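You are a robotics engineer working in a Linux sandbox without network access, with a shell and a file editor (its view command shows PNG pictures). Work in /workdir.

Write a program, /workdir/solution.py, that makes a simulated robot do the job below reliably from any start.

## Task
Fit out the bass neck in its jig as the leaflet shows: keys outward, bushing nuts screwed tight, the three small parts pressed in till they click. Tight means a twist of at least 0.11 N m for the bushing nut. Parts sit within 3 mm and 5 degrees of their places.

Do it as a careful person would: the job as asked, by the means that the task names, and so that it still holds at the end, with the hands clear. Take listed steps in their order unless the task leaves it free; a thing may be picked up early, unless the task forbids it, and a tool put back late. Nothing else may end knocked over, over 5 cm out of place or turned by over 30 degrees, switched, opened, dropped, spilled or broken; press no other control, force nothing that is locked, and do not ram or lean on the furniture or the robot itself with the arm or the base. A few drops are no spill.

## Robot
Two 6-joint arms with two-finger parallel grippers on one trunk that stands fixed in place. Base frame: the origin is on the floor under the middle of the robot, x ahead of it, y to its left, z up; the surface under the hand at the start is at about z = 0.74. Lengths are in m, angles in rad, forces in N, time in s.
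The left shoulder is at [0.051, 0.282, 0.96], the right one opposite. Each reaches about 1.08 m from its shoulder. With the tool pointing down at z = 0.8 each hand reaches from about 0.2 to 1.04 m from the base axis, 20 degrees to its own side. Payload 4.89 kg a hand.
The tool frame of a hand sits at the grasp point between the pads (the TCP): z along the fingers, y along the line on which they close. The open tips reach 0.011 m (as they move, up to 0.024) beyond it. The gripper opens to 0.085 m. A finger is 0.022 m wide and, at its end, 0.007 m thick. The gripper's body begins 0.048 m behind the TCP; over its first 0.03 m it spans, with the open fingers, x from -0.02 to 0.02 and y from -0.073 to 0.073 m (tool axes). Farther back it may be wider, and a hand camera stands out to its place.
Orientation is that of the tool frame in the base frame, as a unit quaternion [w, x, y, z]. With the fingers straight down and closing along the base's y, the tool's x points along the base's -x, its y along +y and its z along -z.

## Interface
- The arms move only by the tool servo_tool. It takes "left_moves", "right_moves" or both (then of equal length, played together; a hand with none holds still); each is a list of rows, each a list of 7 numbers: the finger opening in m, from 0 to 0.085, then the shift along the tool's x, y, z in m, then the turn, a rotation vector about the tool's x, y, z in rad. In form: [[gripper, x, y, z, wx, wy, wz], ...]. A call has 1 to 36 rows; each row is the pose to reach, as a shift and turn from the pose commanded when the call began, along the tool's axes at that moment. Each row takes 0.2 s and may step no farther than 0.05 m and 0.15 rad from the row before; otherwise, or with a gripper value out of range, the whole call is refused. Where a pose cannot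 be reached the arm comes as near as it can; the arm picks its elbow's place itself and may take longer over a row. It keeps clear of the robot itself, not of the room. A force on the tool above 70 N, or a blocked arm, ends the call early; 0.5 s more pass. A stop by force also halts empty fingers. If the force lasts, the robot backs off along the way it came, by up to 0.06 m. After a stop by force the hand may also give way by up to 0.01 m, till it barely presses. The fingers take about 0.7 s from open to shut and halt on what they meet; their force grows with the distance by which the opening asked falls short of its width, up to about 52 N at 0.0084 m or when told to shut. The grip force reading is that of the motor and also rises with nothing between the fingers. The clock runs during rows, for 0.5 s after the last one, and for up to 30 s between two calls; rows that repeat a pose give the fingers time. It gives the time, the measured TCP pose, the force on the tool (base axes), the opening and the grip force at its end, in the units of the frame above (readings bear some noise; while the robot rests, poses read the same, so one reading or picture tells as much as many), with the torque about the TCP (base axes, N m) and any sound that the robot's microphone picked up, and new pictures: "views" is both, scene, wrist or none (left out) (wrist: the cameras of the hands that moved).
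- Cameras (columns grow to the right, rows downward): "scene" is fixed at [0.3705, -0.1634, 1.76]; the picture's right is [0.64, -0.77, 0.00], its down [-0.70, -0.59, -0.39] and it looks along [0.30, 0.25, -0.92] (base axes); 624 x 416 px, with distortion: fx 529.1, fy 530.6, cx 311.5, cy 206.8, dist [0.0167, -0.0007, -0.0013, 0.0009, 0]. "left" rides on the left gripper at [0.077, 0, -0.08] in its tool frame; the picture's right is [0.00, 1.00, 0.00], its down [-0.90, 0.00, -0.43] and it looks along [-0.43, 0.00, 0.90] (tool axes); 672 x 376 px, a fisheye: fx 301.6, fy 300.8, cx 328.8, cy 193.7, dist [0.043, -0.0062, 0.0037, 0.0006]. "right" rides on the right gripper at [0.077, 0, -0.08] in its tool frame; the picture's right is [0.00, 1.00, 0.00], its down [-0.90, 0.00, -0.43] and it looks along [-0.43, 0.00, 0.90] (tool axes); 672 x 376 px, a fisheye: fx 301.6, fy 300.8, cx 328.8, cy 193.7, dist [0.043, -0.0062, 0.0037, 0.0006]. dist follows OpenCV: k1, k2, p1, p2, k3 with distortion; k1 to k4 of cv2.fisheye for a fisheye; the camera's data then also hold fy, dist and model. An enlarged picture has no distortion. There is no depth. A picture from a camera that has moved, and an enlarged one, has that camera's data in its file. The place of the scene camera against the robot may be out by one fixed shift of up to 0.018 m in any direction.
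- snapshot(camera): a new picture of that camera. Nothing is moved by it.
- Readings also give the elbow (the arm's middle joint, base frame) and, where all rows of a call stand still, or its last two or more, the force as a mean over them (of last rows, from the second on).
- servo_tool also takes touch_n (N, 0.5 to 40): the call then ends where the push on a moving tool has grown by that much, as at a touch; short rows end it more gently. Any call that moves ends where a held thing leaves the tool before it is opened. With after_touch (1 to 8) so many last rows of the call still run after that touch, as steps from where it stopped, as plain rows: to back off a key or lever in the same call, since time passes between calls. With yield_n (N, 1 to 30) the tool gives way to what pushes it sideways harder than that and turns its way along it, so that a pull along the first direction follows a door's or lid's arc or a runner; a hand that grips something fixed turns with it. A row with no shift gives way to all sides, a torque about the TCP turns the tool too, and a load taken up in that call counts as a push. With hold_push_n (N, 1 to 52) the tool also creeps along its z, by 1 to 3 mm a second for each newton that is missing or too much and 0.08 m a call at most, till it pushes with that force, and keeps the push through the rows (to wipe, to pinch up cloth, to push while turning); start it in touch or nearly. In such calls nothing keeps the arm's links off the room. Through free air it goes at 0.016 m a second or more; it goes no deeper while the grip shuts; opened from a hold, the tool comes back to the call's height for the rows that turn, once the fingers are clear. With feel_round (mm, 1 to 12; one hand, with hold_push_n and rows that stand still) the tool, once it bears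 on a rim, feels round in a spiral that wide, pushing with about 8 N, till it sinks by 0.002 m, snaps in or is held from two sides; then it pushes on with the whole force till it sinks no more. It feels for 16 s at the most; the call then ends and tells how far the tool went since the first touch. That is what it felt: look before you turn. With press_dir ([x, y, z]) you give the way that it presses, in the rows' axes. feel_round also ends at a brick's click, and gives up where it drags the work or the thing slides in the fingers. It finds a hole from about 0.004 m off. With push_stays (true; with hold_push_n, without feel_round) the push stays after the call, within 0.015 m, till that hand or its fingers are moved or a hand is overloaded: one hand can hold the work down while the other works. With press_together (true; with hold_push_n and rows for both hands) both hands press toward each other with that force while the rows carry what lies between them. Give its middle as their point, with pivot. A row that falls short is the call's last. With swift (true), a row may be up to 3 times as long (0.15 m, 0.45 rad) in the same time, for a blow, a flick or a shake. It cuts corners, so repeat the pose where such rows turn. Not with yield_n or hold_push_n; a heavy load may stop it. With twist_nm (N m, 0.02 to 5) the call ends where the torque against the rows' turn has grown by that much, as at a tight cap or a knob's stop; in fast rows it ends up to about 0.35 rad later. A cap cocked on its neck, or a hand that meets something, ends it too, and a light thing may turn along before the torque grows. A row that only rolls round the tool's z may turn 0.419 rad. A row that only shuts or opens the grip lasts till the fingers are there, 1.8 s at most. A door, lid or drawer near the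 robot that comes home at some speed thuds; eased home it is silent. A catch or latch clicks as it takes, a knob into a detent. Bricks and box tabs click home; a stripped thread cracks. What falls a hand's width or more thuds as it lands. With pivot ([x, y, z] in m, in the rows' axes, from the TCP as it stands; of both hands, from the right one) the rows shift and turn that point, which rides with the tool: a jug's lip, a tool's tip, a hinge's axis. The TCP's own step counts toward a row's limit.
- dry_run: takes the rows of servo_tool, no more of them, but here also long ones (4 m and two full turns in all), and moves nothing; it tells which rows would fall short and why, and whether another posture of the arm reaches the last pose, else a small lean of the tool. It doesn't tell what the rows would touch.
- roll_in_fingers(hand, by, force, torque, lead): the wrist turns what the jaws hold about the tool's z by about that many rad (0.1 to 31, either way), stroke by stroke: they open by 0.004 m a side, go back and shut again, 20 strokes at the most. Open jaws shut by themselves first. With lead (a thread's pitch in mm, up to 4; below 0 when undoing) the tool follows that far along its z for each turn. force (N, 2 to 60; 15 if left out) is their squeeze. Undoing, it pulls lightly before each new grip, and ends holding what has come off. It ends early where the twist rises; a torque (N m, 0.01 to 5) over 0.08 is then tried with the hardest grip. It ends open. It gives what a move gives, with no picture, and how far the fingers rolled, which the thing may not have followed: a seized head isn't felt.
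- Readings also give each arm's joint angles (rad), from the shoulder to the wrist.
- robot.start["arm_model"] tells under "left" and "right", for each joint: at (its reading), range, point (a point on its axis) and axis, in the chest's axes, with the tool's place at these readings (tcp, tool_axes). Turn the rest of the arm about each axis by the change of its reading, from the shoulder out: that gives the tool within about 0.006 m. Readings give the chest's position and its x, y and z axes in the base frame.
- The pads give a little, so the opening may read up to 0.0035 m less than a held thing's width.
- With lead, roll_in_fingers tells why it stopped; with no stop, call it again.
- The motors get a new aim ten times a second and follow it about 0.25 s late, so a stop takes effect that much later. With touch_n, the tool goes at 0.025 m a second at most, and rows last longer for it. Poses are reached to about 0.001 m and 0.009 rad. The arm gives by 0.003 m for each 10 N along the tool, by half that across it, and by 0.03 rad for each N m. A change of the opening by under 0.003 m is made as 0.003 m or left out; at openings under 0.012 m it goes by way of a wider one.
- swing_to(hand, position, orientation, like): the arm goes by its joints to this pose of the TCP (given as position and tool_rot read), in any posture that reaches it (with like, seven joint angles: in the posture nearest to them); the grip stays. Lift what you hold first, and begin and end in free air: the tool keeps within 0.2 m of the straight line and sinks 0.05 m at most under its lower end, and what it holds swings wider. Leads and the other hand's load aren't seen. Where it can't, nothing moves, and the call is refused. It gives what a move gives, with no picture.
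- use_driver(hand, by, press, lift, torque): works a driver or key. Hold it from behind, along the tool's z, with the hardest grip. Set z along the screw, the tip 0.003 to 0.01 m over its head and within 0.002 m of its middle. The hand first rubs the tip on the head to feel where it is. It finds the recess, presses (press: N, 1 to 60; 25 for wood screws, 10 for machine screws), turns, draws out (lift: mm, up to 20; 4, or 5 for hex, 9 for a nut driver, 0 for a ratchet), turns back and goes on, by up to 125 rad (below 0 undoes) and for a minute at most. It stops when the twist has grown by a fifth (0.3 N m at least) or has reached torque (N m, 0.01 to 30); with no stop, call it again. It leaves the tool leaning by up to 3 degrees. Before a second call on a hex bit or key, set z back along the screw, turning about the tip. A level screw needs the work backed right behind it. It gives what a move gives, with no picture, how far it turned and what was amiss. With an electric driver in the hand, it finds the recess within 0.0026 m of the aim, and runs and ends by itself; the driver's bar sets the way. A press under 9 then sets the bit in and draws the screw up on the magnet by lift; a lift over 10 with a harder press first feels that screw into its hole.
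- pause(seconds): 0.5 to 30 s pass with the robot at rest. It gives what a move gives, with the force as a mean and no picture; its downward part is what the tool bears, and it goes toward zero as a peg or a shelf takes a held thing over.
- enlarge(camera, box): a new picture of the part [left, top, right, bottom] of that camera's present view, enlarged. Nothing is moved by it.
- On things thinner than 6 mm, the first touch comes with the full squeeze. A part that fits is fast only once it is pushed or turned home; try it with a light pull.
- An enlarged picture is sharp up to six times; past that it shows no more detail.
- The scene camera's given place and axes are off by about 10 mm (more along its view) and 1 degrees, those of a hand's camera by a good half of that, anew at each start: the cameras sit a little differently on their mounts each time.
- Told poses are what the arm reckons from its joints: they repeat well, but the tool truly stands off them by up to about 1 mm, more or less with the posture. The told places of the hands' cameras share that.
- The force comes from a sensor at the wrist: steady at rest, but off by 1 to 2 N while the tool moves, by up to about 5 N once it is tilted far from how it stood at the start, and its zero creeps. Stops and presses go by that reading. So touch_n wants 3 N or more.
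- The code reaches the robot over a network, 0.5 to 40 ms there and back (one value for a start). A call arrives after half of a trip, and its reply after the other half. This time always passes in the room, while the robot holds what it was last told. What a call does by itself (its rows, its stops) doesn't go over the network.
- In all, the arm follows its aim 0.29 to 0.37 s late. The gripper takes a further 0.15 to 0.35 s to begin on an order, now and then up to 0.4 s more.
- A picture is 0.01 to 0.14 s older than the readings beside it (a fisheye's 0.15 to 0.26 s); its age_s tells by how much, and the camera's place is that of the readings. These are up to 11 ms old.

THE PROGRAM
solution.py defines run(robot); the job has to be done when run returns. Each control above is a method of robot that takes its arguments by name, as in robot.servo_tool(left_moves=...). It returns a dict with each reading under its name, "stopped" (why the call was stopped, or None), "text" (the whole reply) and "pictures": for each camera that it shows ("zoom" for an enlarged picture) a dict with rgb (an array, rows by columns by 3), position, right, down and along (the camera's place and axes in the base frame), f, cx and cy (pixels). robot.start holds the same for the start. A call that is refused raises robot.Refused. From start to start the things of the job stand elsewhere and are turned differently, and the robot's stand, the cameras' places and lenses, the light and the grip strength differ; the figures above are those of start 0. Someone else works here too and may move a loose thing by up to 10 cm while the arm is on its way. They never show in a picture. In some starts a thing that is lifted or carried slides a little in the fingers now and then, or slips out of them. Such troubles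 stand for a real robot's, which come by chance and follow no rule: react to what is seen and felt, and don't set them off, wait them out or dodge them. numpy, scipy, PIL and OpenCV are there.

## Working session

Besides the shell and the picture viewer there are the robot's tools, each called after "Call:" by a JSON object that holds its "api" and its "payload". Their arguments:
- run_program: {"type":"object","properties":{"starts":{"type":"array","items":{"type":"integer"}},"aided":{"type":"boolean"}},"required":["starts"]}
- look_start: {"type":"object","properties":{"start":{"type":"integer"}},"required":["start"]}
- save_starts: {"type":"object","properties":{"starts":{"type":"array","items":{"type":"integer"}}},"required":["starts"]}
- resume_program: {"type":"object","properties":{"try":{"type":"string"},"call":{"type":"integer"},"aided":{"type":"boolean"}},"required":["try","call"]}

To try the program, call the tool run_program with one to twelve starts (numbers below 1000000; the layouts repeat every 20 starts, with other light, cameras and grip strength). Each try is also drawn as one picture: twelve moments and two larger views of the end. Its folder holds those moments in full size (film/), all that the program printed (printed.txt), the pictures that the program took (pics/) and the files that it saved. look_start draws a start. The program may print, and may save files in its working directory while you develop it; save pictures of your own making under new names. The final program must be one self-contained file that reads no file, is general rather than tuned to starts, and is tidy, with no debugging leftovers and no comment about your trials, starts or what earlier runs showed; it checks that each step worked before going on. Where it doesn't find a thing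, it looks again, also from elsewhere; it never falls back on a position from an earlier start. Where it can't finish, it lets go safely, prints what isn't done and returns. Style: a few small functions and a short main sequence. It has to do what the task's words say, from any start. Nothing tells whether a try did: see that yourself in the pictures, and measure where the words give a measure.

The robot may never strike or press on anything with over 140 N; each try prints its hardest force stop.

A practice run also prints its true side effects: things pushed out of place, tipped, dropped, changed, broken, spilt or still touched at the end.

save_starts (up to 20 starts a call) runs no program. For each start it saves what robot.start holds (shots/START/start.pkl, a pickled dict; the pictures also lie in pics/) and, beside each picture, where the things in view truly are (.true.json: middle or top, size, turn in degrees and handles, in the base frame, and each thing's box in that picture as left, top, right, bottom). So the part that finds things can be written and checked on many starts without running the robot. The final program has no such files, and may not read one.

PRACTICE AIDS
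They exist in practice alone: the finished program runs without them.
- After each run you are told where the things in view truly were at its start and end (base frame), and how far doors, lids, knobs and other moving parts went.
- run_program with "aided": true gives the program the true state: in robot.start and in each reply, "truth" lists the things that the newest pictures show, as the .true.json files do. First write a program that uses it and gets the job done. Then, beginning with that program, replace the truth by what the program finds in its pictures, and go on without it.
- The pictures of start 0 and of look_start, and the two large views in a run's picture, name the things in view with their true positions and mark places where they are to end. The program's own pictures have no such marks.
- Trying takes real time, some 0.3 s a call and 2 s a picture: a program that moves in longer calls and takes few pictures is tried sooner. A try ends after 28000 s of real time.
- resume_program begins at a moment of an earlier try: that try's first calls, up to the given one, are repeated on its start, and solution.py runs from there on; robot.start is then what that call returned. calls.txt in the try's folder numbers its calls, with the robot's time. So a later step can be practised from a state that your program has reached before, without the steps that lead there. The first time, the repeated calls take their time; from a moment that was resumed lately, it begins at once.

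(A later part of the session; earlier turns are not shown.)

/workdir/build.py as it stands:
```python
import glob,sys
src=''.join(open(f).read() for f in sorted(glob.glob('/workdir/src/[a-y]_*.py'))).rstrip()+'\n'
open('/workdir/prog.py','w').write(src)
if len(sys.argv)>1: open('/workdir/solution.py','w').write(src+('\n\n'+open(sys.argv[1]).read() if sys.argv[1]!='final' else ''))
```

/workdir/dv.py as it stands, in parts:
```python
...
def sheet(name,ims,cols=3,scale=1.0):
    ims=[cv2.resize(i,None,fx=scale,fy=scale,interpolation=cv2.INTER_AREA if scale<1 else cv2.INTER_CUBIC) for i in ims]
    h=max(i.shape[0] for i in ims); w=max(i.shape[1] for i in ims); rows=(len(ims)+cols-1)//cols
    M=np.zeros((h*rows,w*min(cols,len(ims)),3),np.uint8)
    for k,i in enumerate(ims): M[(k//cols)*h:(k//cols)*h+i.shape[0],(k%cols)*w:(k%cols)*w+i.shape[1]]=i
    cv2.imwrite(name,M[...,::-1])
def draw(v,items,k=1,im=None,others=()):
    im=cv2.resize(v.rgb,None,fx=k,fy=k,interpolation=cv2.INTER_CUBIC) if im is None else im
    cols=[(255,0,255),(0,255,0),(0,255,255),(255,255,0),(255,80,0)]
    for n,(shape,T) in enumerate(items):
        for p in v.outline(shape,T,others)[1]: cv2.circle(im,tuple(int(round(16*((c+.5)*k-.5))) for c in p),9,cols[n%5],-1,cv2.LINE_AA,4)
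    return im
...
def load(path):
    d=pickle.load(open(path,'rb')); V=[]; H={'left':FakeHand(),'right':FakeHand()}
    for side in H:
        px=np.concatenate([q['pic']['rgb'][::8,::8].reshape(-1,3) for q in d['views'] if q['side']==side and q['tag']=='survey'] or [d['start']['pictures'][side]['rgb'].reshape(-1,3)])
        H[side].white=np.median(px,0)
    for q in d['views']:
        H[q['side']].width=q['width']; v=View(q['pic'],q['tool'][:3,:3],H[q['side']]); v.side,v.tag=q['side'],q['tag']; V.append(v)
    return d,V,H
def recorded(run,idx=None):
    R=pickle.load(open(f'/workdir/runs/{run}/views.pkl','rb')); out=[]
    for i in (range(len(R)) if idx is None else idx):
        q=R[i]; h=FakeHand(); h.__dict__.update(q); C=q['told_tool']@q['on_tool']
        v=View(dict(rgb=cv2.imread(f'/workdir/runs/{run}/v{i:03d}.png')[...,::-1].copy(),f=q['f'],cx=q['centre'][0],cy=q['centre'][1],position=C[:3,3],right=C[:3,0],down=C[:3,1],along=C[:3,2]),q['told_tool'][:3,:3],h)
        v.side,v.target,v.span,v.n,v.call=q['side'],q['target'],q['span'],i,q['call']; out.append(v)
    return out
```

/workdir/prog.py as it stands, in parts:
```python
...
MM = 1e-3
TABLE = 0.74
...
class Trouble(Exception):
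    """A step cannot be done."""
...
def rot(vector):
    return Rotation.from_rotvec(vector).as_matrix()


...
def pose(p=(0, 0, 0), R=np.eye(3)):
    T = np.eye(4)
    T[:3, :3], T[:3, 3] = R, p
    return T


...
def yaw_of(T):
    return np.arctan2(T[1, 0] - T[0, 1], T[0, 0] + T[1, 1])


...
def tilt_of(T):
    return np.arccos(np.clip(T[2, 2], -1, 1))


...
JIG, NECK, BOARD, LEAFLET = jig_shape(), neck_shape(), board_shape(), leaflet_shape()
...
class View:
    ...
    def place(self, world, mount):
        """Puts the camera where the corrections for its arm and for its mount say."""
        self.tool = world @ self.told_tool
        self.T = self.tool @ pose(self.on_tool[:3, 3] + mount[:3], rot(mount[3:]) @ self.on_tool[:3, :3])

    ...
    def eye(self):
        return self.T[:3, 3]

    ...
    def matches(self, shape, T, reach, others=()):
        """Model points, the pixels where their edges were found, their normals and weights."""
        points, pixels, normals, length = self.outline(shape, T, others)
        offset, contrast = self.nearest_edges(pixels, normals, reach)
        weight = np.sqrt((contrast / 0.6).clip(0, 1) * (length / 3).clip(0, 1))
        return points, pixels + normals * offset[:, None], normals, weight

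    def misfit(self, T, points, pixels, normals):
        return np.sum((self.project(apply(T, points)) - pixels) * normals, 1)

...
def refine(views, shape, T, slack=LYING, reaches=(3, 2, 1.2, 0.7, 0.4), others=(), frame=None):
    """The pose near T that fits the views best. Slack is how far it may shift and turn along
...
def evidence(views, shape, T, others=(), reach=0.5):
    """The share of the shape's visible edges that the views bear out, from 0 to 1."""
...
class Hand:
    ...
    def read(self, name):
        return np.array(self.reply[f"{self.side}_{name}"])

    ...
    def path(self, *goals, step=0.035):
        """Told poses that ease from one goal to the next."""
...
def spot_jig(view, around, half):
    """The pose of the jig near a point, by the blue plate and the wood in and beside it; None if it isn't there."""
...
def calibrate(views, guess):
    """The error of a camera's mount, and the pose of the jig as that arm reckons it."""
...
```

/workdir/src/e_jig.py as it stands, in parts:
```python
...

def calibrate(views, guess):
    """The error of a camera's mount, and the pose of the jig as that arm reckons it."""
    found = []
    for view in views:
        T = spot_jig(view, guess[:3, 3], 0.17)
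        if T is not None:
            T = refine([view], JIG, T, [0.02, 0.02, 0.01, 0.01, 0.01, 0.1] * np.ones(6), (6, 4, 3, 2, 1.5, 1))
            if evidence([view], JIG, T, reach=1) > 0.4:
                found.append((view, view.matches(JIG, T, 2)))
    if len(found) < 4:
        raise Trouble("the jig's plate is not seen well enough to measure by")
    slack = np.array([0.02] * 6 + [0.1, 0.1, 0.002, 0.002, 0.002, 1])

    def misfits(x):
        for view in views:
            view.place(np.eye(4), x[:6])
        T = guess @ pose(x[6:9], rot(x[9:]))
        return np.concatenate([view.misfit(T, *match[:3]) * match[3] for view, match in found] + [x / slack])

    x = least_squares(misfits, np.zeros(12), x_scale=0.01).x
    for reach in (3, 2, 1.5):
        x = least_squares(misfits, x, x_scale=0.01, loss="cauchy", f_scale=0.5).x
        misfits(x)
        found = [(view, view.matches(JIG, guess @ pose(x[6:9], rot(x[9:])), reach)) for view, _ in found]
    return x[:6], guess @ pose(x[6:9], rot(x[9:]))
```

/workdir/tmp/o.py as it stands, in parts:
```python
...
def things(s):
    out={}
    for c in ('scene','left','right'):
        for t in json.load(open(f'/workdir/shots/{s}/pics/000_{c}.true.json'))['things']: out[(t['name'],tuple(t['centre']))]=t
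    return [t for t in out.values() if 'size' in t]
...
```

Call:
{"api": "run_program", "payload": {"starts": [30,31,32,33,34,35,36,37,38,39]}}

```text
start 30: the program ran to its end; ended at 221 s after 103 calls; force stops 0; side effects: none; picture: runs/021_start30/film.png
truly, at the start (base frame, m): bass neck middle [0.748, -0.2, 0.752], turned -93.0 degrees; machine head middle [0.51, -0.046, 0.766], turned 151.0 degrees; machine head middle [0.504, -0.214, 0.766], turned -148.0 degrees; machine head middle [0.386, -0.262, 0.766], turned -110.0 degrees; machine head middle [0.489, -0.463, 0.766], turned -44.0 degrees; bushing nut middle [0.447, 0.132, 0.748], turned 103.0 degrees; bushing nut middle [0.782, 0.102, 0.748], turned 158.0 degrees; bushing nut middle [0.611, 0.155, 0.76], turned -20.0 degrees; bushing nut middle [0.736, 0.242, 0.748], turned 6.0 degrees; string nut middle [0.449, 0.044, 0.743], turned -5.0 degrees; truss rod cover middle [0.334, 0.203, 0.744], turned 166.0 degrees; string retainer middle [0.349, 0.121, 0.749], turned 126.0 degrees; parts board middle [0.588, 0.204, 0.749], turned -89.0 degrees; bass neck leaflet middle [0.926, -0.204, 0.879], turned -95.0 degrees; bass body middle [0.636, 0.478, 0.767], turned -90.0 degrees
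truly, at the end (base frame, m): bass neck middle [0.748, -0.2, 0.752], turned -93.0 degrees; machine head middle [0.51, -0.046, 0.766], turned 151.0 degrees; machine head middle [0.504, -0.214, 0.766], turned -148.0 degrees; machine head middle [0.386, -0.262, 0.766], turned -110.0 degrees; machine head middle [0.489, -0.463, 0.766], turned -44.0 degrees; bushing nut middle [0.447, 0.132, 0.748], turned 103.0 degrees; bushing nut middle [0.782, 0.102, 0.748], turned 158.0 degrees; bushing nut middle [0.611, 0.155, 0.76], turned -20.0 degrees; bushing nut middle [0.736, 0.242, 0.748], turned 6.0 degrees; string nut middle [0.449, 0.044, 0.743], turned -5.0 degrees; truss rod cover middle [0.334, 0.203, 0.744], turned 166.0 degrees; string retainer middle [0.349, 0.121, 0.749], turned 126.0 degrees; orange t-shirt middle [0.678, -0.726, 0.776], its own corners (two of the hem, then the upper outer ends) [[0.599, -0.73, 0.745], [0.671, -0.722, 0.745], [0.727, -0.824, 0.745], [0.623, -0.649, 0.745]], the middle of its top edge [0.762, -0.749, 0.749], 21% lying open; white tub middle [0.675, -0.735, 0.775], turned -90.0 degrees; bass neck leaflet middle [0.926, -0.204, 0.879], turned -95.0 degrees; scrap tray middle [0.57, 0.755, 0.752], turned -90.0 degrees
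right [  4.3    0.87 -12.11   6.19   2.1   -0.73] [0.   0.   1.22] [126. 125. 126.] 13
left [  8.5   -2.47 -10.61   7.51   9.87   5.19] [-3.   -2.29  0.4 ] [115. 115. 121.] 26
[610.25  50.37 740.  ] yaw -90.05 tilt 0.00
survey 26 44 103

start 31: the program ran to its end; ended at 221 s after 103 calls; force stops 0; side effects: none; picture: runs/021_start31/film.png
truly, at the start (base frame, m): bass neck middle [0.703, -0.352, 0.752], turned -86.0 degrees; machine head middle [0.336, -0.145, 0.766], turned 65.0 degrees; machine head middle [0.41, -0.13, 0.766], turned 3.0 degrees; machine head middle [0.456, -0.245, 0.766], turned 104.0 degrees; machine head middle [0.407, -0.451, 0.766], turned -67.0 degrees; bushing nut middle [0.447, 0.217, 0.748], turned 74.0 degrees; bushing nut middle [0.49, 0.078, 0.748], turned 39.0 degrees; bushing nut middle [0.689, 0.106, 0.748], turned 12.0 degrees; bushing nut middle [0.61, 0.184, 0.76], turned 157.0 degrees; string nut middle [0.352, -0.05, 0.743], turned -33.0 degrees; truss rod cover middle [0.332, 0.104, 0.744], turned -70.0 degrees; string retainer middle [0.4, -0.044, 0.749], turned -14.0 degrees; parts board middle [0.565, 0.156, 0.749], turned -90.0 degrees
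truly, at the end (base frame, m): bass neck middle [0.703, -0.352, 0.752], turned -86.0 degrees; machine head middle [0.336, -0.145, 0.766], turned 65.0 degrees; machine head middle [0.41, -0.13, 0.766], turned 3.0 degrees; machine head middle [0.456, -0.245, 0.766], turned 104.0 degrees; machine head middle [0.407, -0.451, 0.766], turned -67.0 degrees; bushing nut middle [0.447, 0.217, 0.748], turned 74.0 degrees; bushing nut middle [0.49, 0.078, 0.748], turned 39.0 degrees; bushing nut middle [0.689, 0.106, 0.748], turned 12.0 degrees; bushing nut middle [0.61, 0.184, 0.76], turned 157.0 degrees; string nut middle [0.352, -0.05, 0.743], turned -33.0 degrees; truss rod cover middle [0.332, 0.104, 0.744], turned -70.0 degrees; string retainer middle [0.4, -0.044, 0.749], turned -14.0 degrees; orange t-shirt middle [0.628, -0.776, 0.776], its own corners (two of the hem, then the upper outer ends) [[0.549, -0.78, 0.745], [0.621, -0.772, 0.745], [0.677, -0.874, 0.745], [0.573, -0.699, 0.745]], the middle of its top edge [0.712, -0.799, 0.749], 21% lying open; scrap tray middle [0.52, 0.705, 0.752], turned -90.0 degrees; white tub middle [0.625, -0.785, 0.775], turned -90.0 degrees; bass body middle [0.586, 0.428, 0.767], turned -90.0 degrees
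right [ 1.22  7.89  1.01 -1.95  0.73 18.7 ] [0.   0.   1.69] [128. 126. 127.] 13
left [-6.56  1.48 -0.26 -0.76  2.83 -1.46] [-2.98 -0.14  6.34] [115. 113. 114.] 26
[560.85   0.95 740.  ] yaw -90.01 tilt 0.00
survey 26 44 103

start 32: the program ran to its end; ended at 218 s after 99 calls; force stops 0; side effects: none; picture: runs/021_start32/film.png
truly, at the start (base frame, m): bass neck middle [0.8, -0.173, 0.752], turned -85.0 degrees; machine head middle [0.396, 0.279, 0.766], turned 99.0 degrees; machine head middle [0.421, -0.174, 0.766], turned -144.0 degrees; machine head middle [0.593, -0.088, 0.766], turned -16.0 degrees; machine head middle [0.515, 0.016, 0.766], turned -27.0 degrees; bushing nut middle [0.599, 0.232, 0.748], turned -16.0 degrees; bushing nut middle [0.494, 0.209, 0.748], turned -48.0 degrees; bushing nut middle [0.661, -0.071, 0.76], turned -174.0 degrees; bushing nut middle [0.808, 0.127, 0.748], turned -6.0 degrees; string nut middle [0.409, 0.328, 0.743], turned 80.0 degrees; truss rod cover middle [0.87, 0.163, 0.744], turned -61.0 degrees; string retainer middle [0.861, 0.295, 0.749], turned -107.0 degrees; parts board middle [0.632, 0.313, 0.749], turned -95.0 degrees
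truly, at the end (base frame, m): bass neck middle [0.8, -0.173, 0.752], turned -85.0 degrees; machine head middle [0.396, 0.279, 0.766], turned 99.0 degrees; machine head middle [0.421, -0.174, 0.766], turned -144.0 degrees; machine head middle [0.593, -0.088, 0.766], turned -16.0 degrees; machine head middle [0.515, 0.016, 0.766], turned -27.0 degrees; bushing nut middle [0.599, 0.232, 0.748], turned -16.0 degrees; bushing nut middle [0.494, 0.209, 0.748], turned -48.0 degrees; bushing nut middle [0.661, -0.071, 0.76], turned -174.0 degrees; bushing nut middle [0.808, 0.127, 0.748], turned -6.0 degrees; string nut middle [0.409, 0.328, 0.743], turned 80.0 degrees; truss rod cover middle [0.87, 0.163, 0.744], turned -61.0 degrees; string retainer middle [0.861, 0.295, 0.749], turned -107.0 degrees; orange t-shirt middle [0.728, -0.626, 0.776], its own corners (two of the hem, then the upper outer ends) [[0.649, -0.63, 0.745], [0.721, -0.622, 0.745], [0.777, -0.724, 0.745], [0.673, -0.549, 0.745]], the middle of its top edge [0.812, -0.649, 0.749], 21% lying open; white tub middle [0.725, -0.635, 0.775], turned -90.0 degrees; bass neck leaflet middle [0.98, -0.102, 0.879], turned -87.0 degrees; bass body middle [0.686, 0.578, 0.767], turned -90.0 degrees
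right [ 3.89 -0.35 -9.06  0.54  6.57  6.12] [0.   0.   1.45] [ 96.  95. 101.] 12
left [ -2.94   1.34   5.47 -12.53   2.46   1.59] [ 2.32 -2.43  0.09] [108. 109. 114.] 25
[662.69 151.55 740.  ] yaw -89.99 tilt 0.00
survey 25 43 99

start 33: the program ran to its end; ended at 224 s after 102 calls; force stops 0; side effects: none; picture: runs/021_start33/film.png
truly, at the start (base frame, m): bass neck middle [0.794, -0.236, 0.752], turned -90.0 degrees; machine head middle [0.549, 0.035, 0.766], turned -118.0 degrees; machine head middle [0.499, -0.158, 0.766], turned 6.0 degrees; machine head middle [0.45, -0.267, 0.766], turned 138.0 degrees; machine head middle [0.531, -0.351, 0.766], turned -109.0 degrees; bushing nut middle [0.519, 0.22, 0.748], turned -119.0 degrees; bushing nut middle [0.488, 0.102, 0.748], turned 70.0 degrees; bushing nut middle [0.724, 0.287, 0.76], turned -104.0 degrees; bushing nut middle [0.81, 0.152, 0.748], turned -123.0 degrees; string nut middle [0.46, 0.159, 0.743], turned -142.0 degrees; truss rod cover middle [0.797, 0.063, 0.744], turned -108.0 degrees; string retainer middle [0.86, 0.211, 0.749], turned 92.0 degrees; parts board middle [0.643, 0.264, 0.749], turned -91.0 degrees
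truly, at the end (base frame, m): bass neck middle [0.794, -0.236, 0.752], turned -90.0 degrees; machine head middle [0.549, 0.035, 0.766], turned -118.0 degrees; machine head middle [0.499, -0.158, 0.766], turned 6.0 degrees; machine head middle [0.45, -0.267, 0.766], turned 138.0 degrees; machine head middle [0.531, -0.351, 0.766], turned -109.0 degrees; bushing nut middle [0.519, 0.22, 0.748], turned -119.0 degrees; bushing nut middle [0.488, 0.102, 0.748], turned 70.0 degrees; bushing nut middle [0.724, 0.287, 0.76], turned -104.0 degrees; bushing nut middle [0.81, 0.152, 0.748], turned -123.0 degrees; string nut middle [0.46, 0.159, 0.743], turned -142.0 degrees; truss rod cover middle [0.797, 0.063, 0.744], turned -108.0 degrees; string retainer middle [0.86, 0.211, 0.749], turned 92.0 degrees; orange t-shirt middle [0.728, -0.676, 0.776], its own corners (two of the hem, then the upper outer ends) [[0.649, -0.68, 0.745], [0.721, -0.672, 0.745], [0.777, -0.774, 0.745], [0.673, -0.599, 0.745]], the middle of its top edge [0.812, -0.699, 0.749], 21% lying open; bass neck leaflet middle [0.98, -0.186, 0.879], turned -91.0 degrees; white tub middle [0.725, -0.685, 0.775], turned -90.0 degrees; bass body middle [0.686, 0.528, 0.767], turned -90.0 degrees
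right [ -2.57   1.47  -8.62   5.7  -13.33 -18.02] [0.   0.   0.87] [103. 105. 109.] 13
left [0.49 4.3  2.71 1.56 8.4  2.14] [2.82 0.72 0.34] [105. 102. 107.] 26
[663.42 103.37 740.  ] yaw -89.83 tilt 0.00
survey 26 44 102

start 34: the program ran to its end; ended at 225 s after 103 calls; force stops 0; side effects: none; picture: runs/021_start34/film.png
truly, at the start (base frame, m): bass neck middle [0.79, -0.339, 0.752], turned -97.0 degrees; machine head middle [0.399, 0.04, 0.766], turned 52.0 degrees; machine head middle [0.571, -0.372, 0.766], turned 123.0 degrees; machine head middle [0.439, -0.405, 0.766], turned 55.0 degrees; machine head middle [0.594, -0.51, 0.766], turned 118.0 degrees; bushing nut middle [0.771, 0.031, 0.748], turned 18.0 degrees; bushing nut middle [0.521, 0.108, 0.75], turned 134.0 degrees; bushing nut middle [0.656, -0.177, 0.76], turned 23.0 degrees; bushing nut middle [0.506, -0.082, 0.748], turned -144.0 degrees; string nut middle [0.697, 0.183, 0.755], turned 105.0 degrees; truss rod cover middle [0.869, 0.029, 0.744], turned 135.0 degrees; string retainer middle [0.45, -0.123, 0.749], turned -156.0 degrees; parts board middle [0.634, 0.137, 0.749], turned -91.0 degrees; sticker roll middle [0.505, -0.84, 0.814], turned -90.0 degrees
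truly, at the end (base frame, m): bass neck middle [0.79, -0.339, 0.752], turned -97.0 degrees; machine head middle [0.399, 0.04, 0.766], turned 52.0 degrees; machine head middle [0.571, -0.372, 0.766], turned 123.0 degrees; machine head middle [0.439, -0.405, 0.766], turned 55.0 degrees; machine head middle [0.594, -0.51, 0.766], turned 118.0 degrees; bushing nut middle [0.771, 0.031, 0.748], turned 18.0 degrees; bushing nut middle [0.521, 0.108, 0.75], turned 134.0 degrees; bushing nut middle [0.656, -0.177, 0.76], turned 23.0 degrees; bushing nut middle [0.506, -0.082, 0.748], turned -144.0 degrees; string nut middle [0.697, 0.183, 0.755], turned 105.0 degrees; truss rod cover middle [0.869, 0.029, 0.744], turned 135.0 degrees; string retainer middle [0.45, -0.123, 0.749], turned -156.0 degrees; orange t-shirt middle [0.728, -0.776, 0.776], its own corners (two of the hem, then the upper outer ends) [[0.649, -0.78, 0.745], [0.721, -0.772, 0.745], [0.777, -0.874, 0.745], [0.673, -0.699, 0.745]], the middle of its top edge [0.812, -0.799, 0.749], 21% lying open; white tub middle [0.725, -0.785, 0.775], turned -90.0 degrees; bass neck leaflet middle [0.982, -0.234, 0.879], turned -94.0 degrees; scrap tray middle [0.62, 0.705, 0.752], turned -90.0 degrees
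right [ 1.09  4.07  5.94  7.87 -6.23  1.96] [0.   0.   1.48] [133. 119. 113.] 13
left [ 1.96 -4.27 -7.19  7.38  3.76 10.3 ] [ 3.19 -1.35 -0.22] [131. 126. 123.] 26
[664.36   2.04 740.  ] yaw -89.95 tilt 0.00
survey 26 44 103

start 35: the program ran to its end; ended at 225 s after 103 calls; force stops 0; side effects: none; picture: runs/021_start35/film.png
truly, at the start (base frame, m): bass neck middle [0.76, -0.342, 0.752], turned -86.0 degrees; machine head middle [0.41, -0.209, 0.766], turned 93.0 degrees; machine head middle [0.54, -0.307, 0.766], turned -152.0 degrees; machine head middle [0.457, -0.435, 0.766], turned 70.0 degrees; machine head middle [0.441, -0.126, 0.766], turned -6.0 degrees; bushing nut middle [0.71, 0.11, 0.75], turned -176.0 degrees; bushing nut middle [0.428, -0.044, 0.748], turned -49.0 degrees; bushing nut middle [0.61, -0.151, 0.76], turned -172.0 degrees; bushing nut middle [0.623, 0.22, 0.748], turned 33.0 degrees; string nut middle [0.47, 0.046, 0.743], turned 87.0 degrees; truss rod cover middle [0.311, -0.138, 0.744], turned 13.0 degrees; string retainer middle [0.461, 0.085, 0.749], turned -132.0 degrees; parts board middle [0.595, 0.145, 0.749], turned -90.0 degrees
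truly, at the end (base frame, m): bass neck middle [0.76, -0.342, 0.752], turned -86.0 degrees; machine head middle [0.41, -0.209, 0.766], turned 93.0 degrees; machine head middle [0.54, -0.307, 0.766], turned -152.0 degrees; machine head middle [0.457, -0.435, 0.766], turned 70.0 degrees; machine head middle [0.441, -0.126, 0.766], turned -6.0 degrees; bushing nut middle [0.71, 0.11, 0.75], turned -176.0 degrees; bushing nut middle [0.428, -0.044, 0.748], turned -49.0 degrees; bushing nut middle [0.61, -0.151, 0.76], turned -172.0 degrees; bushing nut middle [0.623, 0.22, 0.748], turned 33.0 degrees; string nut middle [0.47, 0.046, 0.743], turned 87.0 degrees; truss rod cover middle [0.311, -0.138, 0.744], turned 13.0 degrees; string retainer middle [0.461, 0.085, 0.749], turned -132.0 degrees; orange t-shirt middle [0.678, -0.776, 0.776], its own corners (two of the hem, then the upper outer ends) [[0.599, -0.78, 0.745], [0.671, -0.772, 0.745], [0.727, -0.874, 0.745], [0.623, -0.699, 0.745]], the middle of its top edge [0.762, -0.799, 0.749], 21% lying open; white tub middle [0.675, -0.785, 0.775], turned -90.0 degrees; bass neck leaflet middle [0.933, -0.265, 0.879], turned -89.0 degrees; scrap tray middle [0.57, 0.705, 0.752], turned -90.0 degrees
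right [ 0.88 -3.44  0.27 -3.06  2.8   2.01] [0.   0.   1.78] [71. 73. 76.] 13
left [-1.51  0.54  4.73  5.71 -4.64 -4.86] [-3.18  1.92  0.13] [ 91.  95. 102.] 26
[610.07   2.44 740.  ] yaw -90.00 tilt 0.00
survey 26 44 103

start 36: the program ran to its end; ended at 222 s after 101 calls; force stops 0; side effects: none; picture: runs/021_start36/film.png
truly, at the start (base frame, m): bass neck middle [0.697, -0.155, 0.752], turned -92.0 degrees; machine head middle [0.393, 0.133, 0.766], turned 93.0 degrees; machine head middle [0.403, -0.001, 0.766], turned -158.0 degrees; machine head middle [0.375, -0.24, 0.766], turned 93.0 degrees; machine head middle [0.317, -0.047, 0.766], turned 61.0 degrees; bushing nut middle [0.645, 0.28, 0.748], turned -3.0 degrees; bushing nut middle [0.635, 0.414, 0.748], turned 121.0 degrees; bushing nut middle [0.413, 0.198, 0.748], turned 174.0 degrees; bushing nut middle [0.472, 0.067, 0.748], turned 23.0 degrees; string nut middle [0.71, 0.197, 0.743], turned -74.0 degrees; truss rod cover middle [0.444, 0.371, 0.744], turned -121.0 degrees; string retainer middle [0.369, 0.381, 0.749], turned 138.0 degrees; parts board middle [0.658, 0.345, 0.749], turned -90.0 degrees; bass neck leaflet middle [0.878, -0.043, 0.879], turned -85.0 degrees; bass body middle [0.586, 0.627, 0.767], turned -90.0 degrees; bass body leaflet middle [0.874, 0.62, 0.879], turned -90.0 degrees
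truly, at the end (base frame, m): bass neck middle [0.697, -0.155, 0.752], turned -92.0 degrees; machine head middle [0.393, 0.133, 0.766], turned 93.0 degrees; machine head middle [0.403, -0.001, 0.766], turned -158.0 degrees; machine head middle [0.375, -0.24, 0.766], turned 93.0 degrees; machine head middle [0.317, -0.047, 0.766], turned 61.0 degrees; bushing nut middle [0.645, 0.28, 0.748], turned -3.0 degrees; bushing nut middle [0.635, 0.414, 0.748], turned 121.0 degrees; bushing nut middle [0.413, 0.198, 0.748], turned 174.0 degrees; bushing nut middle [0.472, 0.067, 0.748], turned 23.0 degrees; string nut middle [0.71, 0.197, 0.743], turned -74.0 degrees; truss rod cover middle [0.444, 0.371, 0.744], turned -121.0 degrees; string retainer middle [0.369, 0.381, 0.749], turned 138.0 degrees; orange t-shirt middle [0.628, -0.576, 0.776], its own corners (two of the hem, then the upper outer ends) [[0.549, -0.58, 0.745], [0.621, -0.572, 0.745], [0.677, -0.674, 0.745], [0.573, -0.499, 0.745]], the middle of its top edge [0.712, -0.599, 0.749], 21% lying open; white tub middle [0.625, -0.585, 0.775], turned -90.0 degrees; bass body middle [0.586, 0.627, 0.767], turned -90.0 degrees; bass neck leaflet middle [0.878, -0.043, 0.879], turned -85.0 degrees
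right [ -1.7   -0.82  -1.39  -0.64   6.36 -10.2 ] [0.   0.   1.02] [105. 101. 110.] 13
left [-3.52  4.57 -1.01  9.87 -8.54  3.85] [-2.73 -0.97  0.94] [97. 93. 96.] 26
[561.07 200.69 740.  ] yaw -90.04 tilt 0.00
survey 26 44 101

start 37: the program ran to its end; ended at 223 s after 103 calls; force stops 0; side effects: none; picture: runs/021_start37/film.png
truly, at the start (base frame, m): bass neck middle [0.796, -0.231, 0.752], turned -91.0 degrees; machine head middle [0.864, 0.132, 0.766], turned -108.0 degrees; machine head middle [0.492, -0.132, 0.766], turned 77.0 degrees; machine head middle [0.569, -0.32, 0.766], turned -142.0 degrees; machine head middle [0.665, -0.37, 0.766], turned 119.0 degrees; bushing nut middle [0.526, 0.0, 0.748], turned 33.0 degrees; bushing nut middle [0.657, 0.305, 0.76], turned -111.0 degrees; bushing nut middle [0.656, -0.076, 0.76], turned 111.0 degrees; bushing nut middle [0.526, 0.243, 0.748], turned -166.0 degrees; string nut middle [0.711, -0.044, 0.743], turned -90.0 degrees; truss rod cover middle [0.44, 0.091, 0.744], turned 57.0 degrees; string retainer middle [0.496, -0.057, 0.749], turned 90.0 degrees; parts board middle [0.69, 0.275, 0.749], turned -87.0 degrees; bass neck leaflet middle [0.967, -0.151, 0.879], turned -93.0 degrees; orange t-shirt middle [0.728, -0.676, 0.776], its own corners (two of the hem, then the upper outer ends) [[0.649, -0.68, 0.745], [0.721, -0.672, 0.745], [0.777, -0.774, 0.745], [0.673, -0.599, 0.745]], the middle of its top edge [0.812, -0.699, 0.749], 21% lying open
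truly, at the end (base frame, m): bass neck middle [0.796, -0.231, 0.752], turned -91.0 degrees; machine head middle [0.864, 0.132, 0.766], turned -108.0 degrees; machine head middle [0.492, -0.132, 0.766], turned 77.0 degrees; machine head middle [0.569, -0.32, 0.766], turned -142.0 degrees; machine head middle [0.665, -0.37, 0.766], turned 119.0 degrees; bushing nut middle [0.526, 0.0, 0.748], turned 33.0 degrees; bushing nut middle [0.657, 0.305, 0.76], turned -111.0 degrees; bushing nut middle [0.656, -0.076, 0.76], turned 111.0 degrees; bushing nut middle [0.526, 0.243, 0.748], turned -166.0 degrees; string nut middle [0.711, -0.044, 0.743], turned -90.0 degrees; truss rod cover middle [0.44, 0.091, 0.744], turned 57.0 degrees; string retainer middle [0.496, -0.057, 0.749], turned 90.0 degrees; orange t-shirt middle [0.728, -0.676, 0.776], its own corners (two of the hem, then the upper outer ends) [[0.649, -0.68, 0.745], [0.721, -0.672, 0.745], [0.777, -0.774, 0.745], [0.673, -0.599, 0.745]], the middle of its top edge [0.812, -0.699, 0.749], 21% lying open; white tub middle [0.725, -0.685, 0.775], turned -90.0 degrees; bass neck leaflet middle [0.967, -0.151, 0.879], turned -93.0 degrees; bass body middle [0.686, 0.528, 0.767], turned -90.0 degrees
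right [-2.04  3.5  -4.29 14.82 -2.63 -0.55] [0.   0.   5.74] [111. 110. 112.] 13
left [ 1.58 -3.28 -6.87 -3.86 -3.    0.69] [0.44 2.49 0.74] [126. 130. 136.] 26
[661.61 103.04 740.  ] yaw -90.02 tilt 0.00
survey 26 44 103

start 38: the program ran to its end; ended at 224 s after 103 calls; force stops 0; side effects: none; picture: runs/021_start38/film.png
truly, at the start (base frame, m): bass neck middle [0.652, -0.249, 0.752], turned 87.0 degrees; machine head middle [0.407, 0.027, 0.766], turned 170.0 degrees; machine head middle [0.417, -0.066, 0.766], turned -49.0 degrees; machine head middle [0.406, -0.432, 0.766], turned 101.0 degrees; machine head middle [0.313, -0.135, 0.766], turned -19.0 degrees; bushing nut middle [0.703, 0.211, 0.748], turned 98.0 degrees; bushing nut middle [0.677, 0.159, 0.748], turned 84.0 degrees; bushing nut middle [0.673, 0.273, 0.748], turned -89.0 degrees; bushing nut middle [0.425, 0.227, 0.748], turned -60.0 degrees; string nut middle [0.506, 0.002, 0.745], turned 172.0 degrees; truss rod cover middle [0.747, 0.092, 0.744], turned -79.0 degrees; string retainer middle [0.37, 0.261, 0.749], turned -122.0 degrees; orange t-shirt middle [0.628, -0.676, 0.776], its own corners (two of the hem, then the upper outer ends) [[0.549, -0.68, 0.745], [0.621, -0.672, 0.745], [0.677, -0.774, 0.745], [0.573, -0.599, 0.745]], the middle of its top edge [0.712, -0.699, 0.749], 21% lying open; parts board middle [0.545, 0.245, 0.749], turned -90.0 degrees; white tub middle [0.625, -0.685, 0.775], turned -90.0 degrees; sticker roll middle [0.405, -0.74, 0.814], turned -90.0 degrees
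truly, at the end (base frame, m): bass neck middle [0.652, -0.249, 0.752], turned 87.0 degrees; machine head middle [0.407, 0.027, 0.766], turned 170.0 degrees; machine head middle [0.417, -0.066, 0.766], turned -49.0 degrees; machine head middle [0.406, -0.432, 0.766], turned 101.0 degrees; machine head middle [0.313, -0.135, 0.766], turned -19.0 degrees; bushing nut middle [0.703, 0.211, 0.748], turned 98.0 degrees; bushing nut middle [0.677, 0.159, 0.748], turned 84.0 degrees; bushing nut middle [0.673, 0.273, 0.748], turned -89.0 degrees; bushing nut middle [0.425, 0.227, 0.748], turned -60.0 degrees; string nut middle [0.506, 0.002, 0.745], turned 172.0 degrees; truss rod cover middle [0.747, 0.092, 0.744], turned -79.0 degrees; string retainer middle [0.37, 0.261, 0.749], turned -122.0 degrees; orange t-shirt middle [0.628, -0.676, 0.776], its own corners (two of the hem, then the upper outer ends) [[0.549, -0.68, 0.745], [0.621, -0.672, 0.745], [0.677, -0.774, 0.745], [0.573, -0.599, 0.745]], the middle of its top edge [0.712, -0.699, 0.749], 21% lying open; white tub middle [0.625, -0.685, 0.775], turned -90.0 degrees; bass body middle [0.586, 0.528, 0.767], turned -90.0 degrees; scrap tray middle [0.52, 0.805, 0.752], turned -90.0 degrees
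right [-8.32  0.24  6.25 -0.46  1.86 10.54] [0.   0.   1.48] [ 97.  98. 108.] 13
left [-4.18  1.41  8.19  2.25 -2.22  7.26] [-0.13  3.29  0.04] [113. 110. 116.] 26
[561.36 103.35 740.  ] yaw -90.01 tilt 0.00
survey 26 44 103

start 39: the program ran to its end; ended at 216 s after 101 calls; force stops 0; side effects: none; picture: runs/021_start39/film.png
truly, at the start (base frame, m): bass neck middle [0.693, -0.236, 0.752], turned -91.0 degrees; machine head middle [0.422, -0.105, 0.766], turned -173.0 degrees; machine head middle [0.392, -0.011, 0.766], turned 177.0 degrees; machine head middle [0.392, -0.254, 0.766], turned 57.0 degrees; machine head middle [0.483, -0.341, 0.766], turned 79.0 degrees; bushing nut middle [0.397, 0.165, 0.748], turned -89.0 degrees; bushing nut middle [0.691, 0.214, 0.748], turned 100.0 degrees; bushing nut middle [0.612, 0.005, 0.75], turned 134.0 degrees; bushing nut middle [0.739, 0.073, 0.748], turned -141.0 degrees; string nut middle [0.636, 0.301, 0.754], turned 4.0 degrees; truss rod cover middle [0.546, -0.018, 0.756], turned -87.0 degrees; string retainer middle [0.324, 0.141, 0.749], turned 38.0 degrees; parts board middle [0.544, 0.248, 0.749], turned -86.0 degrees; bass neck leaflet middle [0.887, -0.124, 0.879], turned -92.0 degrees; bass body middle [0.586, 0.527, 0.767], turned -90.0 degrees; bass body leaflet middle [0.874, 0.52, 0.879], turned -90.0 degrees
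truly, at the end (base frame, m): bass neck middle [0.693, -0.236, 0.752], turned -91.0 degrees; machine head middle [0.422, -0.105, 0.766], turned -173.0 degrees; machine head middle [0.392, -0.011, 0.766], turned 177.0 degrees; machine head middle [0.392, -0.254, 0.766], turned 57.0 degrees; machine head middle [0.483, -0.341, 0.766], turned 79.0 degrees; bushing nut middle [0.397, 0.165, 0.748], turned -89.0 degrees; bushing nut middle [0.691, 0.214, 0.748], turned 100.0 degrees; bushing nut middle [0.612, 0.005, 0.75], turned 134.0 degrees; bushing nut middle [0.739, 0.073, 0.748], turned -141.0 degrees; string nut middle [0.636, 0.301, 0.754], turned 4.0 degrees; truss rod cover middle [0.546, -0.018, 0.756], turned -87.0 degrees; string retainer middle [0.324, 0.141, 0.749], turned 38.0 degrees; orange t-shirt middle [0.628, -0.676, 0.776], its own corners (two of the hem, then the upper outer ends) [[0.549, -0.68, 0.745], [0.621, -0.672, 0.745], [0.677, -0.774, 0.745], [0.573, -0.599, 0.745]], the middle of its top edge [0.712, -0.699, 0.749], 21% lying open; bass body middle [0.586, 0.527, 0.767], turned -90.0 degrees; white tub middle [0.625, -0.685, 0.775], turned -90.0 degrees; scrap tray middle [0.52, 0.805, 0.752], turned -90.0 degrees
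right [ 5.22 -4.43  0.78  3.51  0.03  0.05] [0.   0.   1.02] [93. 89. 90.] 13
left [ 0.3  -0.59 -1.26  9.45 -5.12 -1.05] [1.96 2.64 8.32] [116. 113. 113.] 26
[561.82 103.99 740.  ] yaw -89.92 tilt 0.00
survey 26 44 101
```

```bash
cd /workdir && cat >> dv.py <<'E'
import glob,sys
sys.path.insert(0,'/workdir/tmp')
def rundir(s): return [p.split('/')[-1] for p in sorted(glob.glob(f'/workdir/runs/02[01]_start{s}'))][0]
def state(s): return pickle.load(open(f'/workdir/runs/{rundir(s)}/state.pkl','rb'))
def cal_views(s,side):
    R=pickle.load(open(f'/workdir/runs/{rundir(s)}/views.pkl','rb')); st=state(s)
    idx=[i for i in range(st['first']) if R[i]['side']==side]; V=recorded(rundir(s),idx)
    for v in V: v.white=[h['white'] for h in st['hands'] if h['side']==side][0]
    return V
def mm(v): return (np.asarray(v)*1e3).round(2)
def pp(T): return f"{mm(T[:3,3])} yaw {np.degrees(yaw_of(T)):.2f} tilt {np.degrees(tilt_of(T)):.2f}"
E
cat > t1.py <<'E'
from dv import *
for s,side in ((21,'left'),(39,'left'),(37,'right'),(20,'left')):
    V=cal_views(s,side); g=spot_jig(V[0],V[0].target,.35); V=V[1:]
    row=[]
    for v in V:
        T=spot_jig(v,g[:3,3],.17)
        if T is None: row.append(None); continue
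        U=refine([v],JIG,T,[0.02, 0.02, 0.01, 0.01, 0.01, 0.1] * np.ones(6), (6, 4, 3, 2, 1.5, 1)); row.append((round(evidence([v],JIG,U,reach=1),2),round((U[2,3]-TABLE)*1e3)))
    t=time.time(); m,T=calibrate(V,g); print(s,side,row,time.time()-t); print('   ',mm(m),pp(T),[round(evidence([v],JIG,T,reach=.7),2) for v in V])
    if s==39: sheet('tmp/m.png',[draw(v,[(JIG,T)]) for v in V[2:8]],3,.62)
E
python3 t1.py | sed 's/np.float64//g'
```

```text
21 left [((0.95), -8), ((0.98), -8), ((0.93), -8), ((0.95), -8), ((0.42), -3), ((0.4), -4), ((0.65), -7), ((0.96), -8), ((0.98), -7), ((0.61), -8), ((0.54), -2), ((0.62), -4)] 7.743033409118652
    [  2.34  -5.3   -1.79   9.   -13.16  -9.62] [612.94 102.63 734.97] yaw -89.97 tilt 0.07 [(0.91), (0.91), (0.89), (0.92), (0.9), (0.83), (0.91), (0.89), (0.93), (0.91), (0.29), (0.3)]
39 left [((0.95), -10), ((0.96), -10), ((0.95), -10), ((0.95), -10), ((0.39), -3), ((0.3), -2), ((0.74), -9), ((0.94), -10), ((0.98), -9), ((0.58), -7), ((0.48), -5), ((0.62), -8)] 7.09365177154541
    [ 0.3  -0.59 -1.26  9.45 -5.12 -1.05] [559.86 101.34 731.68] yaw -90.03 tilt 0.38 [(0.9), (0.89), (0.89), (0.89), (0.76), (0.53), (0.89), (0.87), (0.95), (0.89), (0.33), (0.25)]
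37 right [((0.91), -10), ((0.96), -10), ((0.94), -10), ((0.93), -10), ((0.55), -6), ((0.31), -4), ((0.93), -11), ((0.53), -5), ((0.93), -9), ((0.64), -11), ((0.45), -8), ((0.72), -10)] 7.477895498275757
    [-2.04  3.5  -4.29 14.82 -2.63 -0.55] [661.61 103.04 734.26] yaw -90.02 tilt 0.22 [(0.81), (0.92), (0.91), (0.9), (0.84), (0.89), (0.88), (0.9), (0.86), (0.88), (0.29), (0.33)]
20 left [((0.94), 5), ((0.95), 5), ((0.95), 5), ((0.95), 5), ((0.92), 5), ((0.93), 5), ((0.97), 5), ((0.95), 5), ((0.96), 5), ((0.9), 5), ((0.87), 4), ((0.94), 4)] 6.8291730880737305
    [ -0.31   0.83   5.59   2.58   2.13 -12.25] [711.95 150.48 739.48] yaw -90.03 tilt 0.19 [(0.73), (0.91), (0.93), (0.9), (0.85), (0.92), (0.69), (0.88), (0.91), (0.83), (0.84), (0.85)]
```

View /workdir/tmp/m.png

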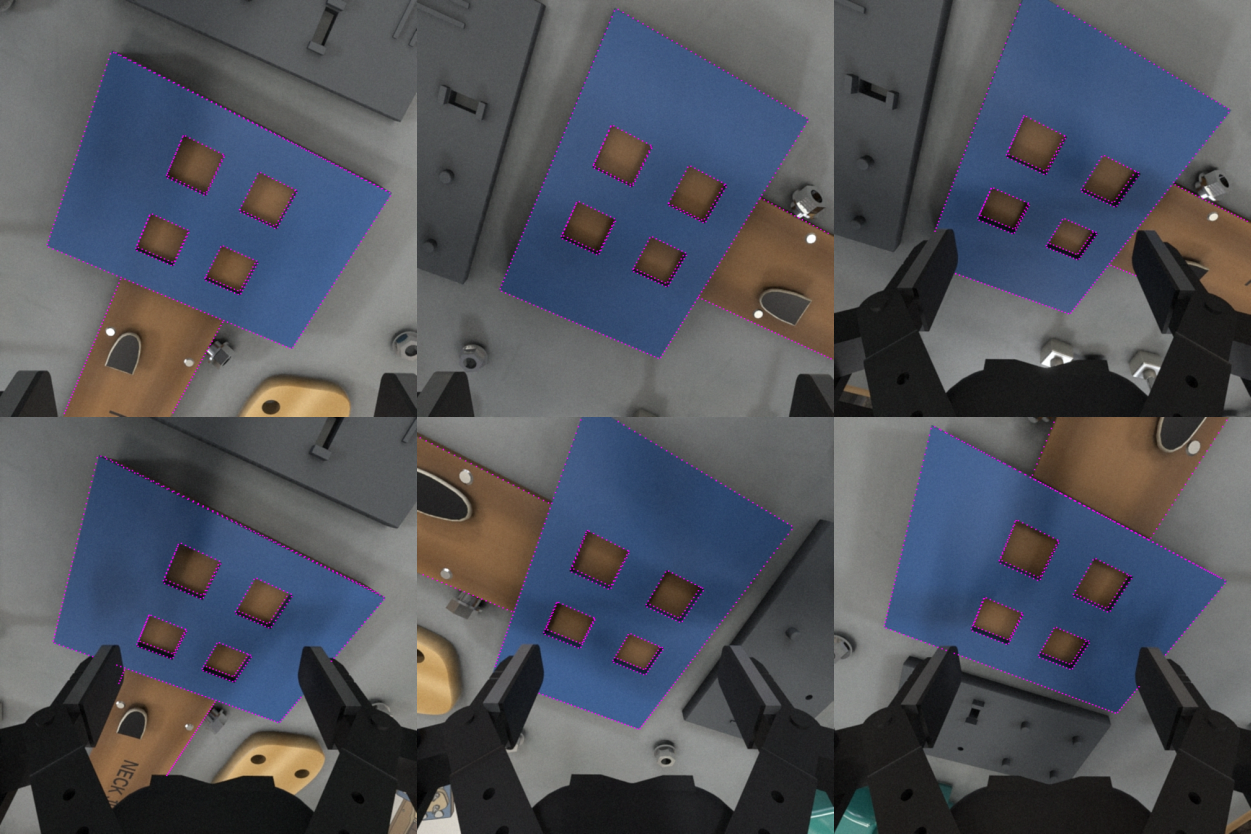

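```bash
cd /workdir && python3 - <<'E'
s=open('src/e_jig.py').read()
a=s.index("def calibrate")
s=s[:a]+'''def calibrate(views, guess):
    """The error of a camera's mount, and the pose of the jig as that arm reckons it."""
    def misfits(x, found, slack):
        for view in views:
            view.place(np.eye(4), x[:6])
        T = guess @ pose(x[6:9], rot(x[9:]))
        return np.concatenate([view.misfit(T, *match[:3]) * match[3] for view, match in found] + [x / slack])

    x, poses = np.zeros(12), [spot_jig(view, guess[:3, 3], 0.17) for view in views]
    for height, reaches in ((0.01 * MM, (6, 4, 3, 2, 1.5, 1)), (2 * MM, (3, 2, 1.5, 1)), (2 * MM, (1.5, 1))):
        fits = [(view, refine([view], JIG, T, np.array([0.02, 0.02, 0.01, 0.01, 0.01, 0.1]), reaches))
                for view, T in zip(views, poses) if T is not None]
        found = [(view, view.matches(JIG, T, 2)) for view, T in fits if evidence([view], JIG, T, reach=1) > 0.7]
        if len(found) < 4:
            raise Trouble("the jig's plate is not seen well enough to measure by")
        terms = found, np.array([0.02] * 6 + [0.1, 0.1, height, 0.002, 0.002, 1])
        x = least_squares(misfits, x, x_scale=0.01, args=terms).x
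        x = least_squares(misfits, x, x_scale=0.01, args=terms, loss="cauchy", f_scale=0.5).x
        misfits(x, *terms)
        poses = [guess @ pose(x[6:9], rot(x[9:]))] * len(views)
    return x[:6], poses[0]


'''
open('src/e_jig.py','w').write(s)
E
python3 build.py; cat > t1.py <<'E'
from dv import *
from multiprocessing import Pool
def one(s):
    out={}; txt=''
    for side in ('right','left'):
        V=cal_views(s,side); g=spot_jig(V[0],V[0].target,.35); V=V[1:]
        m,T=calibrate(V,g); e=[evidence([v],JIG,T,reach=.7) for v in V]; out[side]=(m,T)
        txt+=f"{side[0]} {mm(T[:3,3]).round(1)} {np.degrees(yaw_of(T)):.2f} t{np.degrees(tilt_of(T)):.2f} e {min(e):.2f} {np.mean(e):.2f} lean {e[-1]:.2f} | "
    print(s,txt,flush=True); return out
if __name__=='__main__':
    cv2.setNumThreads(1)
    pickle.dump(dict(zip(range(20,40),Pool(2).map(one,range(20,40),1))),open('tmp/cals.pkl','wb'))
E
time OMP_NUM_THREADS=1 python3 t1.py
```

```text
20 r [711.1 152.6 739.2] -89.91 t0.16 e 0.84 0.90 lean 0.91 | l [712.  150.5 739.5] -90.03 t0.20 e 0.70 0.85 lean 0.86 | 
21 r [612.  100.4 738.7] -90.09 t0.09 e 0.81 0.88 lean 0.91 | l [613.  102.6 740.1] -90.04 t0.10 e 0.86 0.90 lean 0.93 | 
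22 r [612.3 103.3 738.3] -90.12 t0.13 e 0.83 0.89 lean 0.91 | l [611.  100.8 739.4] -89.97 t0.11 e 0.81 0.89 lean 0.92 | 
23 r [562.2 103.5 738.4] -90.11 t0.15 e 0.75 0.84 lean 0.84 | l [560.8 101.4 740. ] -89.99 t0.33 e 0.77 0.87 lean 0.77 | 
24 r [562.2 154.4 738.8] -90.04 t0.27 e 0.72 0.82 lean 0.78 | l [560.6 150.4 739.9] -90.07 t0.13 e 0.77 0.88 lean 0.85 | 
25 r [560.8 102.  739.3] -89.97 t0.10 e 0.81 0.87 lean 0.89 | l [562.8 100.8 739.4] -90.04 t0.17 e 0.83 0.89 lean 0.92 | 
26 r [560.5 101.4 739. ] -89.97 t0.10 e 0.65 0.84 lean 0.87 | l [563.4 101.6 739.6] -90.06 t0.19 e 0.74 0.86 lean 0.86 | 
27 r [561.2 202.3 739.1] -90.03 t0.19 e 0.70 0.85 lean 0.88 | l [563.  201.3 739.4] -90.06 t0.22 e 0.58 0.86 lean 0.90 | 
28 r [561.6  52.8 739. ] -90.04 t0.15 e 0.82 0.87 lean 0.89 | l [562.   50.4 739.9] -90.08 t0.17 e 0.84 0.91 lean 0.94 | 
29 r [613.4 152.3 739.8] -90.00 t0.14 e 0.75 0.84 lean 0.85 | l [610.5 152.4 739.4] -89.93 t0.17 e 0.77 0.86 lean 0.77 | 
30 r [610.4  50.4 738.6] -90.15 t0.19 e 0.78 0.86 lean 0.88 | l [613.2  52.7 739.7] -90.00 t0.22 e 0.75 0.87 lean 0.86 | 
31 r [560.8   1.  738.4] -90.01 t0.14 e 0.80 0.87 lean 0.84 | l [563.8   1.1 739.6] -90.08 t0.20 e 0.69 0.80 lean 0.79 | 
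32 r [662.8 151.5 738.7] -90.01 t0.15 e 0.64 0.83 lean 0.90 | l [660.4 154.  739.9] -89.90 t0.23 e 0.73 0.85 lean 0.87 | 
33 r [663.4 103.4 739.2] -89.83 t0.15 e 0.82 0.89 lean 0.90 | l [660.6 102.7 739.7] -89.97 t0.06 e 0.79 0.85 lean 0.80 | 
34 r [664.4   2.  738.5] -89.95 t0.17 e 0.78 0.87 lean 0.92 | l [661.2   3.4 740.2] -89.99 t0.17 e 0.83 0.89 lean 0.93 | 
35 r [610.1   2.4 738.3] -90.00 t0.24 e 0.74 0.84 lean 0.75 | l [613.2   0.5 739.9] -90.00 t0.20 e 0.80 0.85 lean 0.88 | 
36 r [561.1 200.7 739. ] -90.05 t0.05 e 0.83 0.87 lean 0.91 | l [563.8 201.7 739.1] -90.05 t0.18 e 0.82 0.89 lean 0.82 | 
37 r [661.6 103.  738.9] -90.03 t0.14 e 0.80 0.87 lean 0.88 | l [661.2 100.6 739.3] -89.86 t0.20 e 0.80 0.87 lean 0.87 | 
38 r [561.4 103.3 738.7] -90.01 t0.13 e 0.67 0.86 lean 0.89 | l [561.5 100.  740. ] -90.00 t0.08 e 0.72 0.88 lean 0.92 | 
39 r [561.8 104.  739. ] -89.91 t0.21 e 0.77 0.87 lean 0.90 | l [560.  101.3 739.3] -89.97 t0.29 e 0.69 0.86 lean 0.93 | 
real	2m59.243s
user	5m51.616s
sys	0m1.430s
```

```bash
cd /workdir && cat >> dv.py <<'E'
def survey_views(s):
    st=state(s); C=pickle.load(open('/workdir/tmp/cals.pkl','rb'))[s]; T=C['right'][1]; jig=pose([*T[:2,3],TABLE],rot(yaw_of(T)*Z))
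    n=len(pickle.load(open(f'/workdir/runs/{rundir(s)}/views.pkl','rb'))); V=recorded(rundir(s),range(st['first'],n))
    for v in V: v.place(pose(jig[:3,3]-C[v.side][1][:3,3]),C[v.side][0])
    return V,jig
def truth(s):
    from o import things
    return things(s%20)
E
cat > t1.py <<'E'
from dv import *
V,J=survey_views(39)
sheet('tmp/m.png',[v.rgb for v in V],6,.4)
E
python3 t1.py
```

```text
(no output)
```

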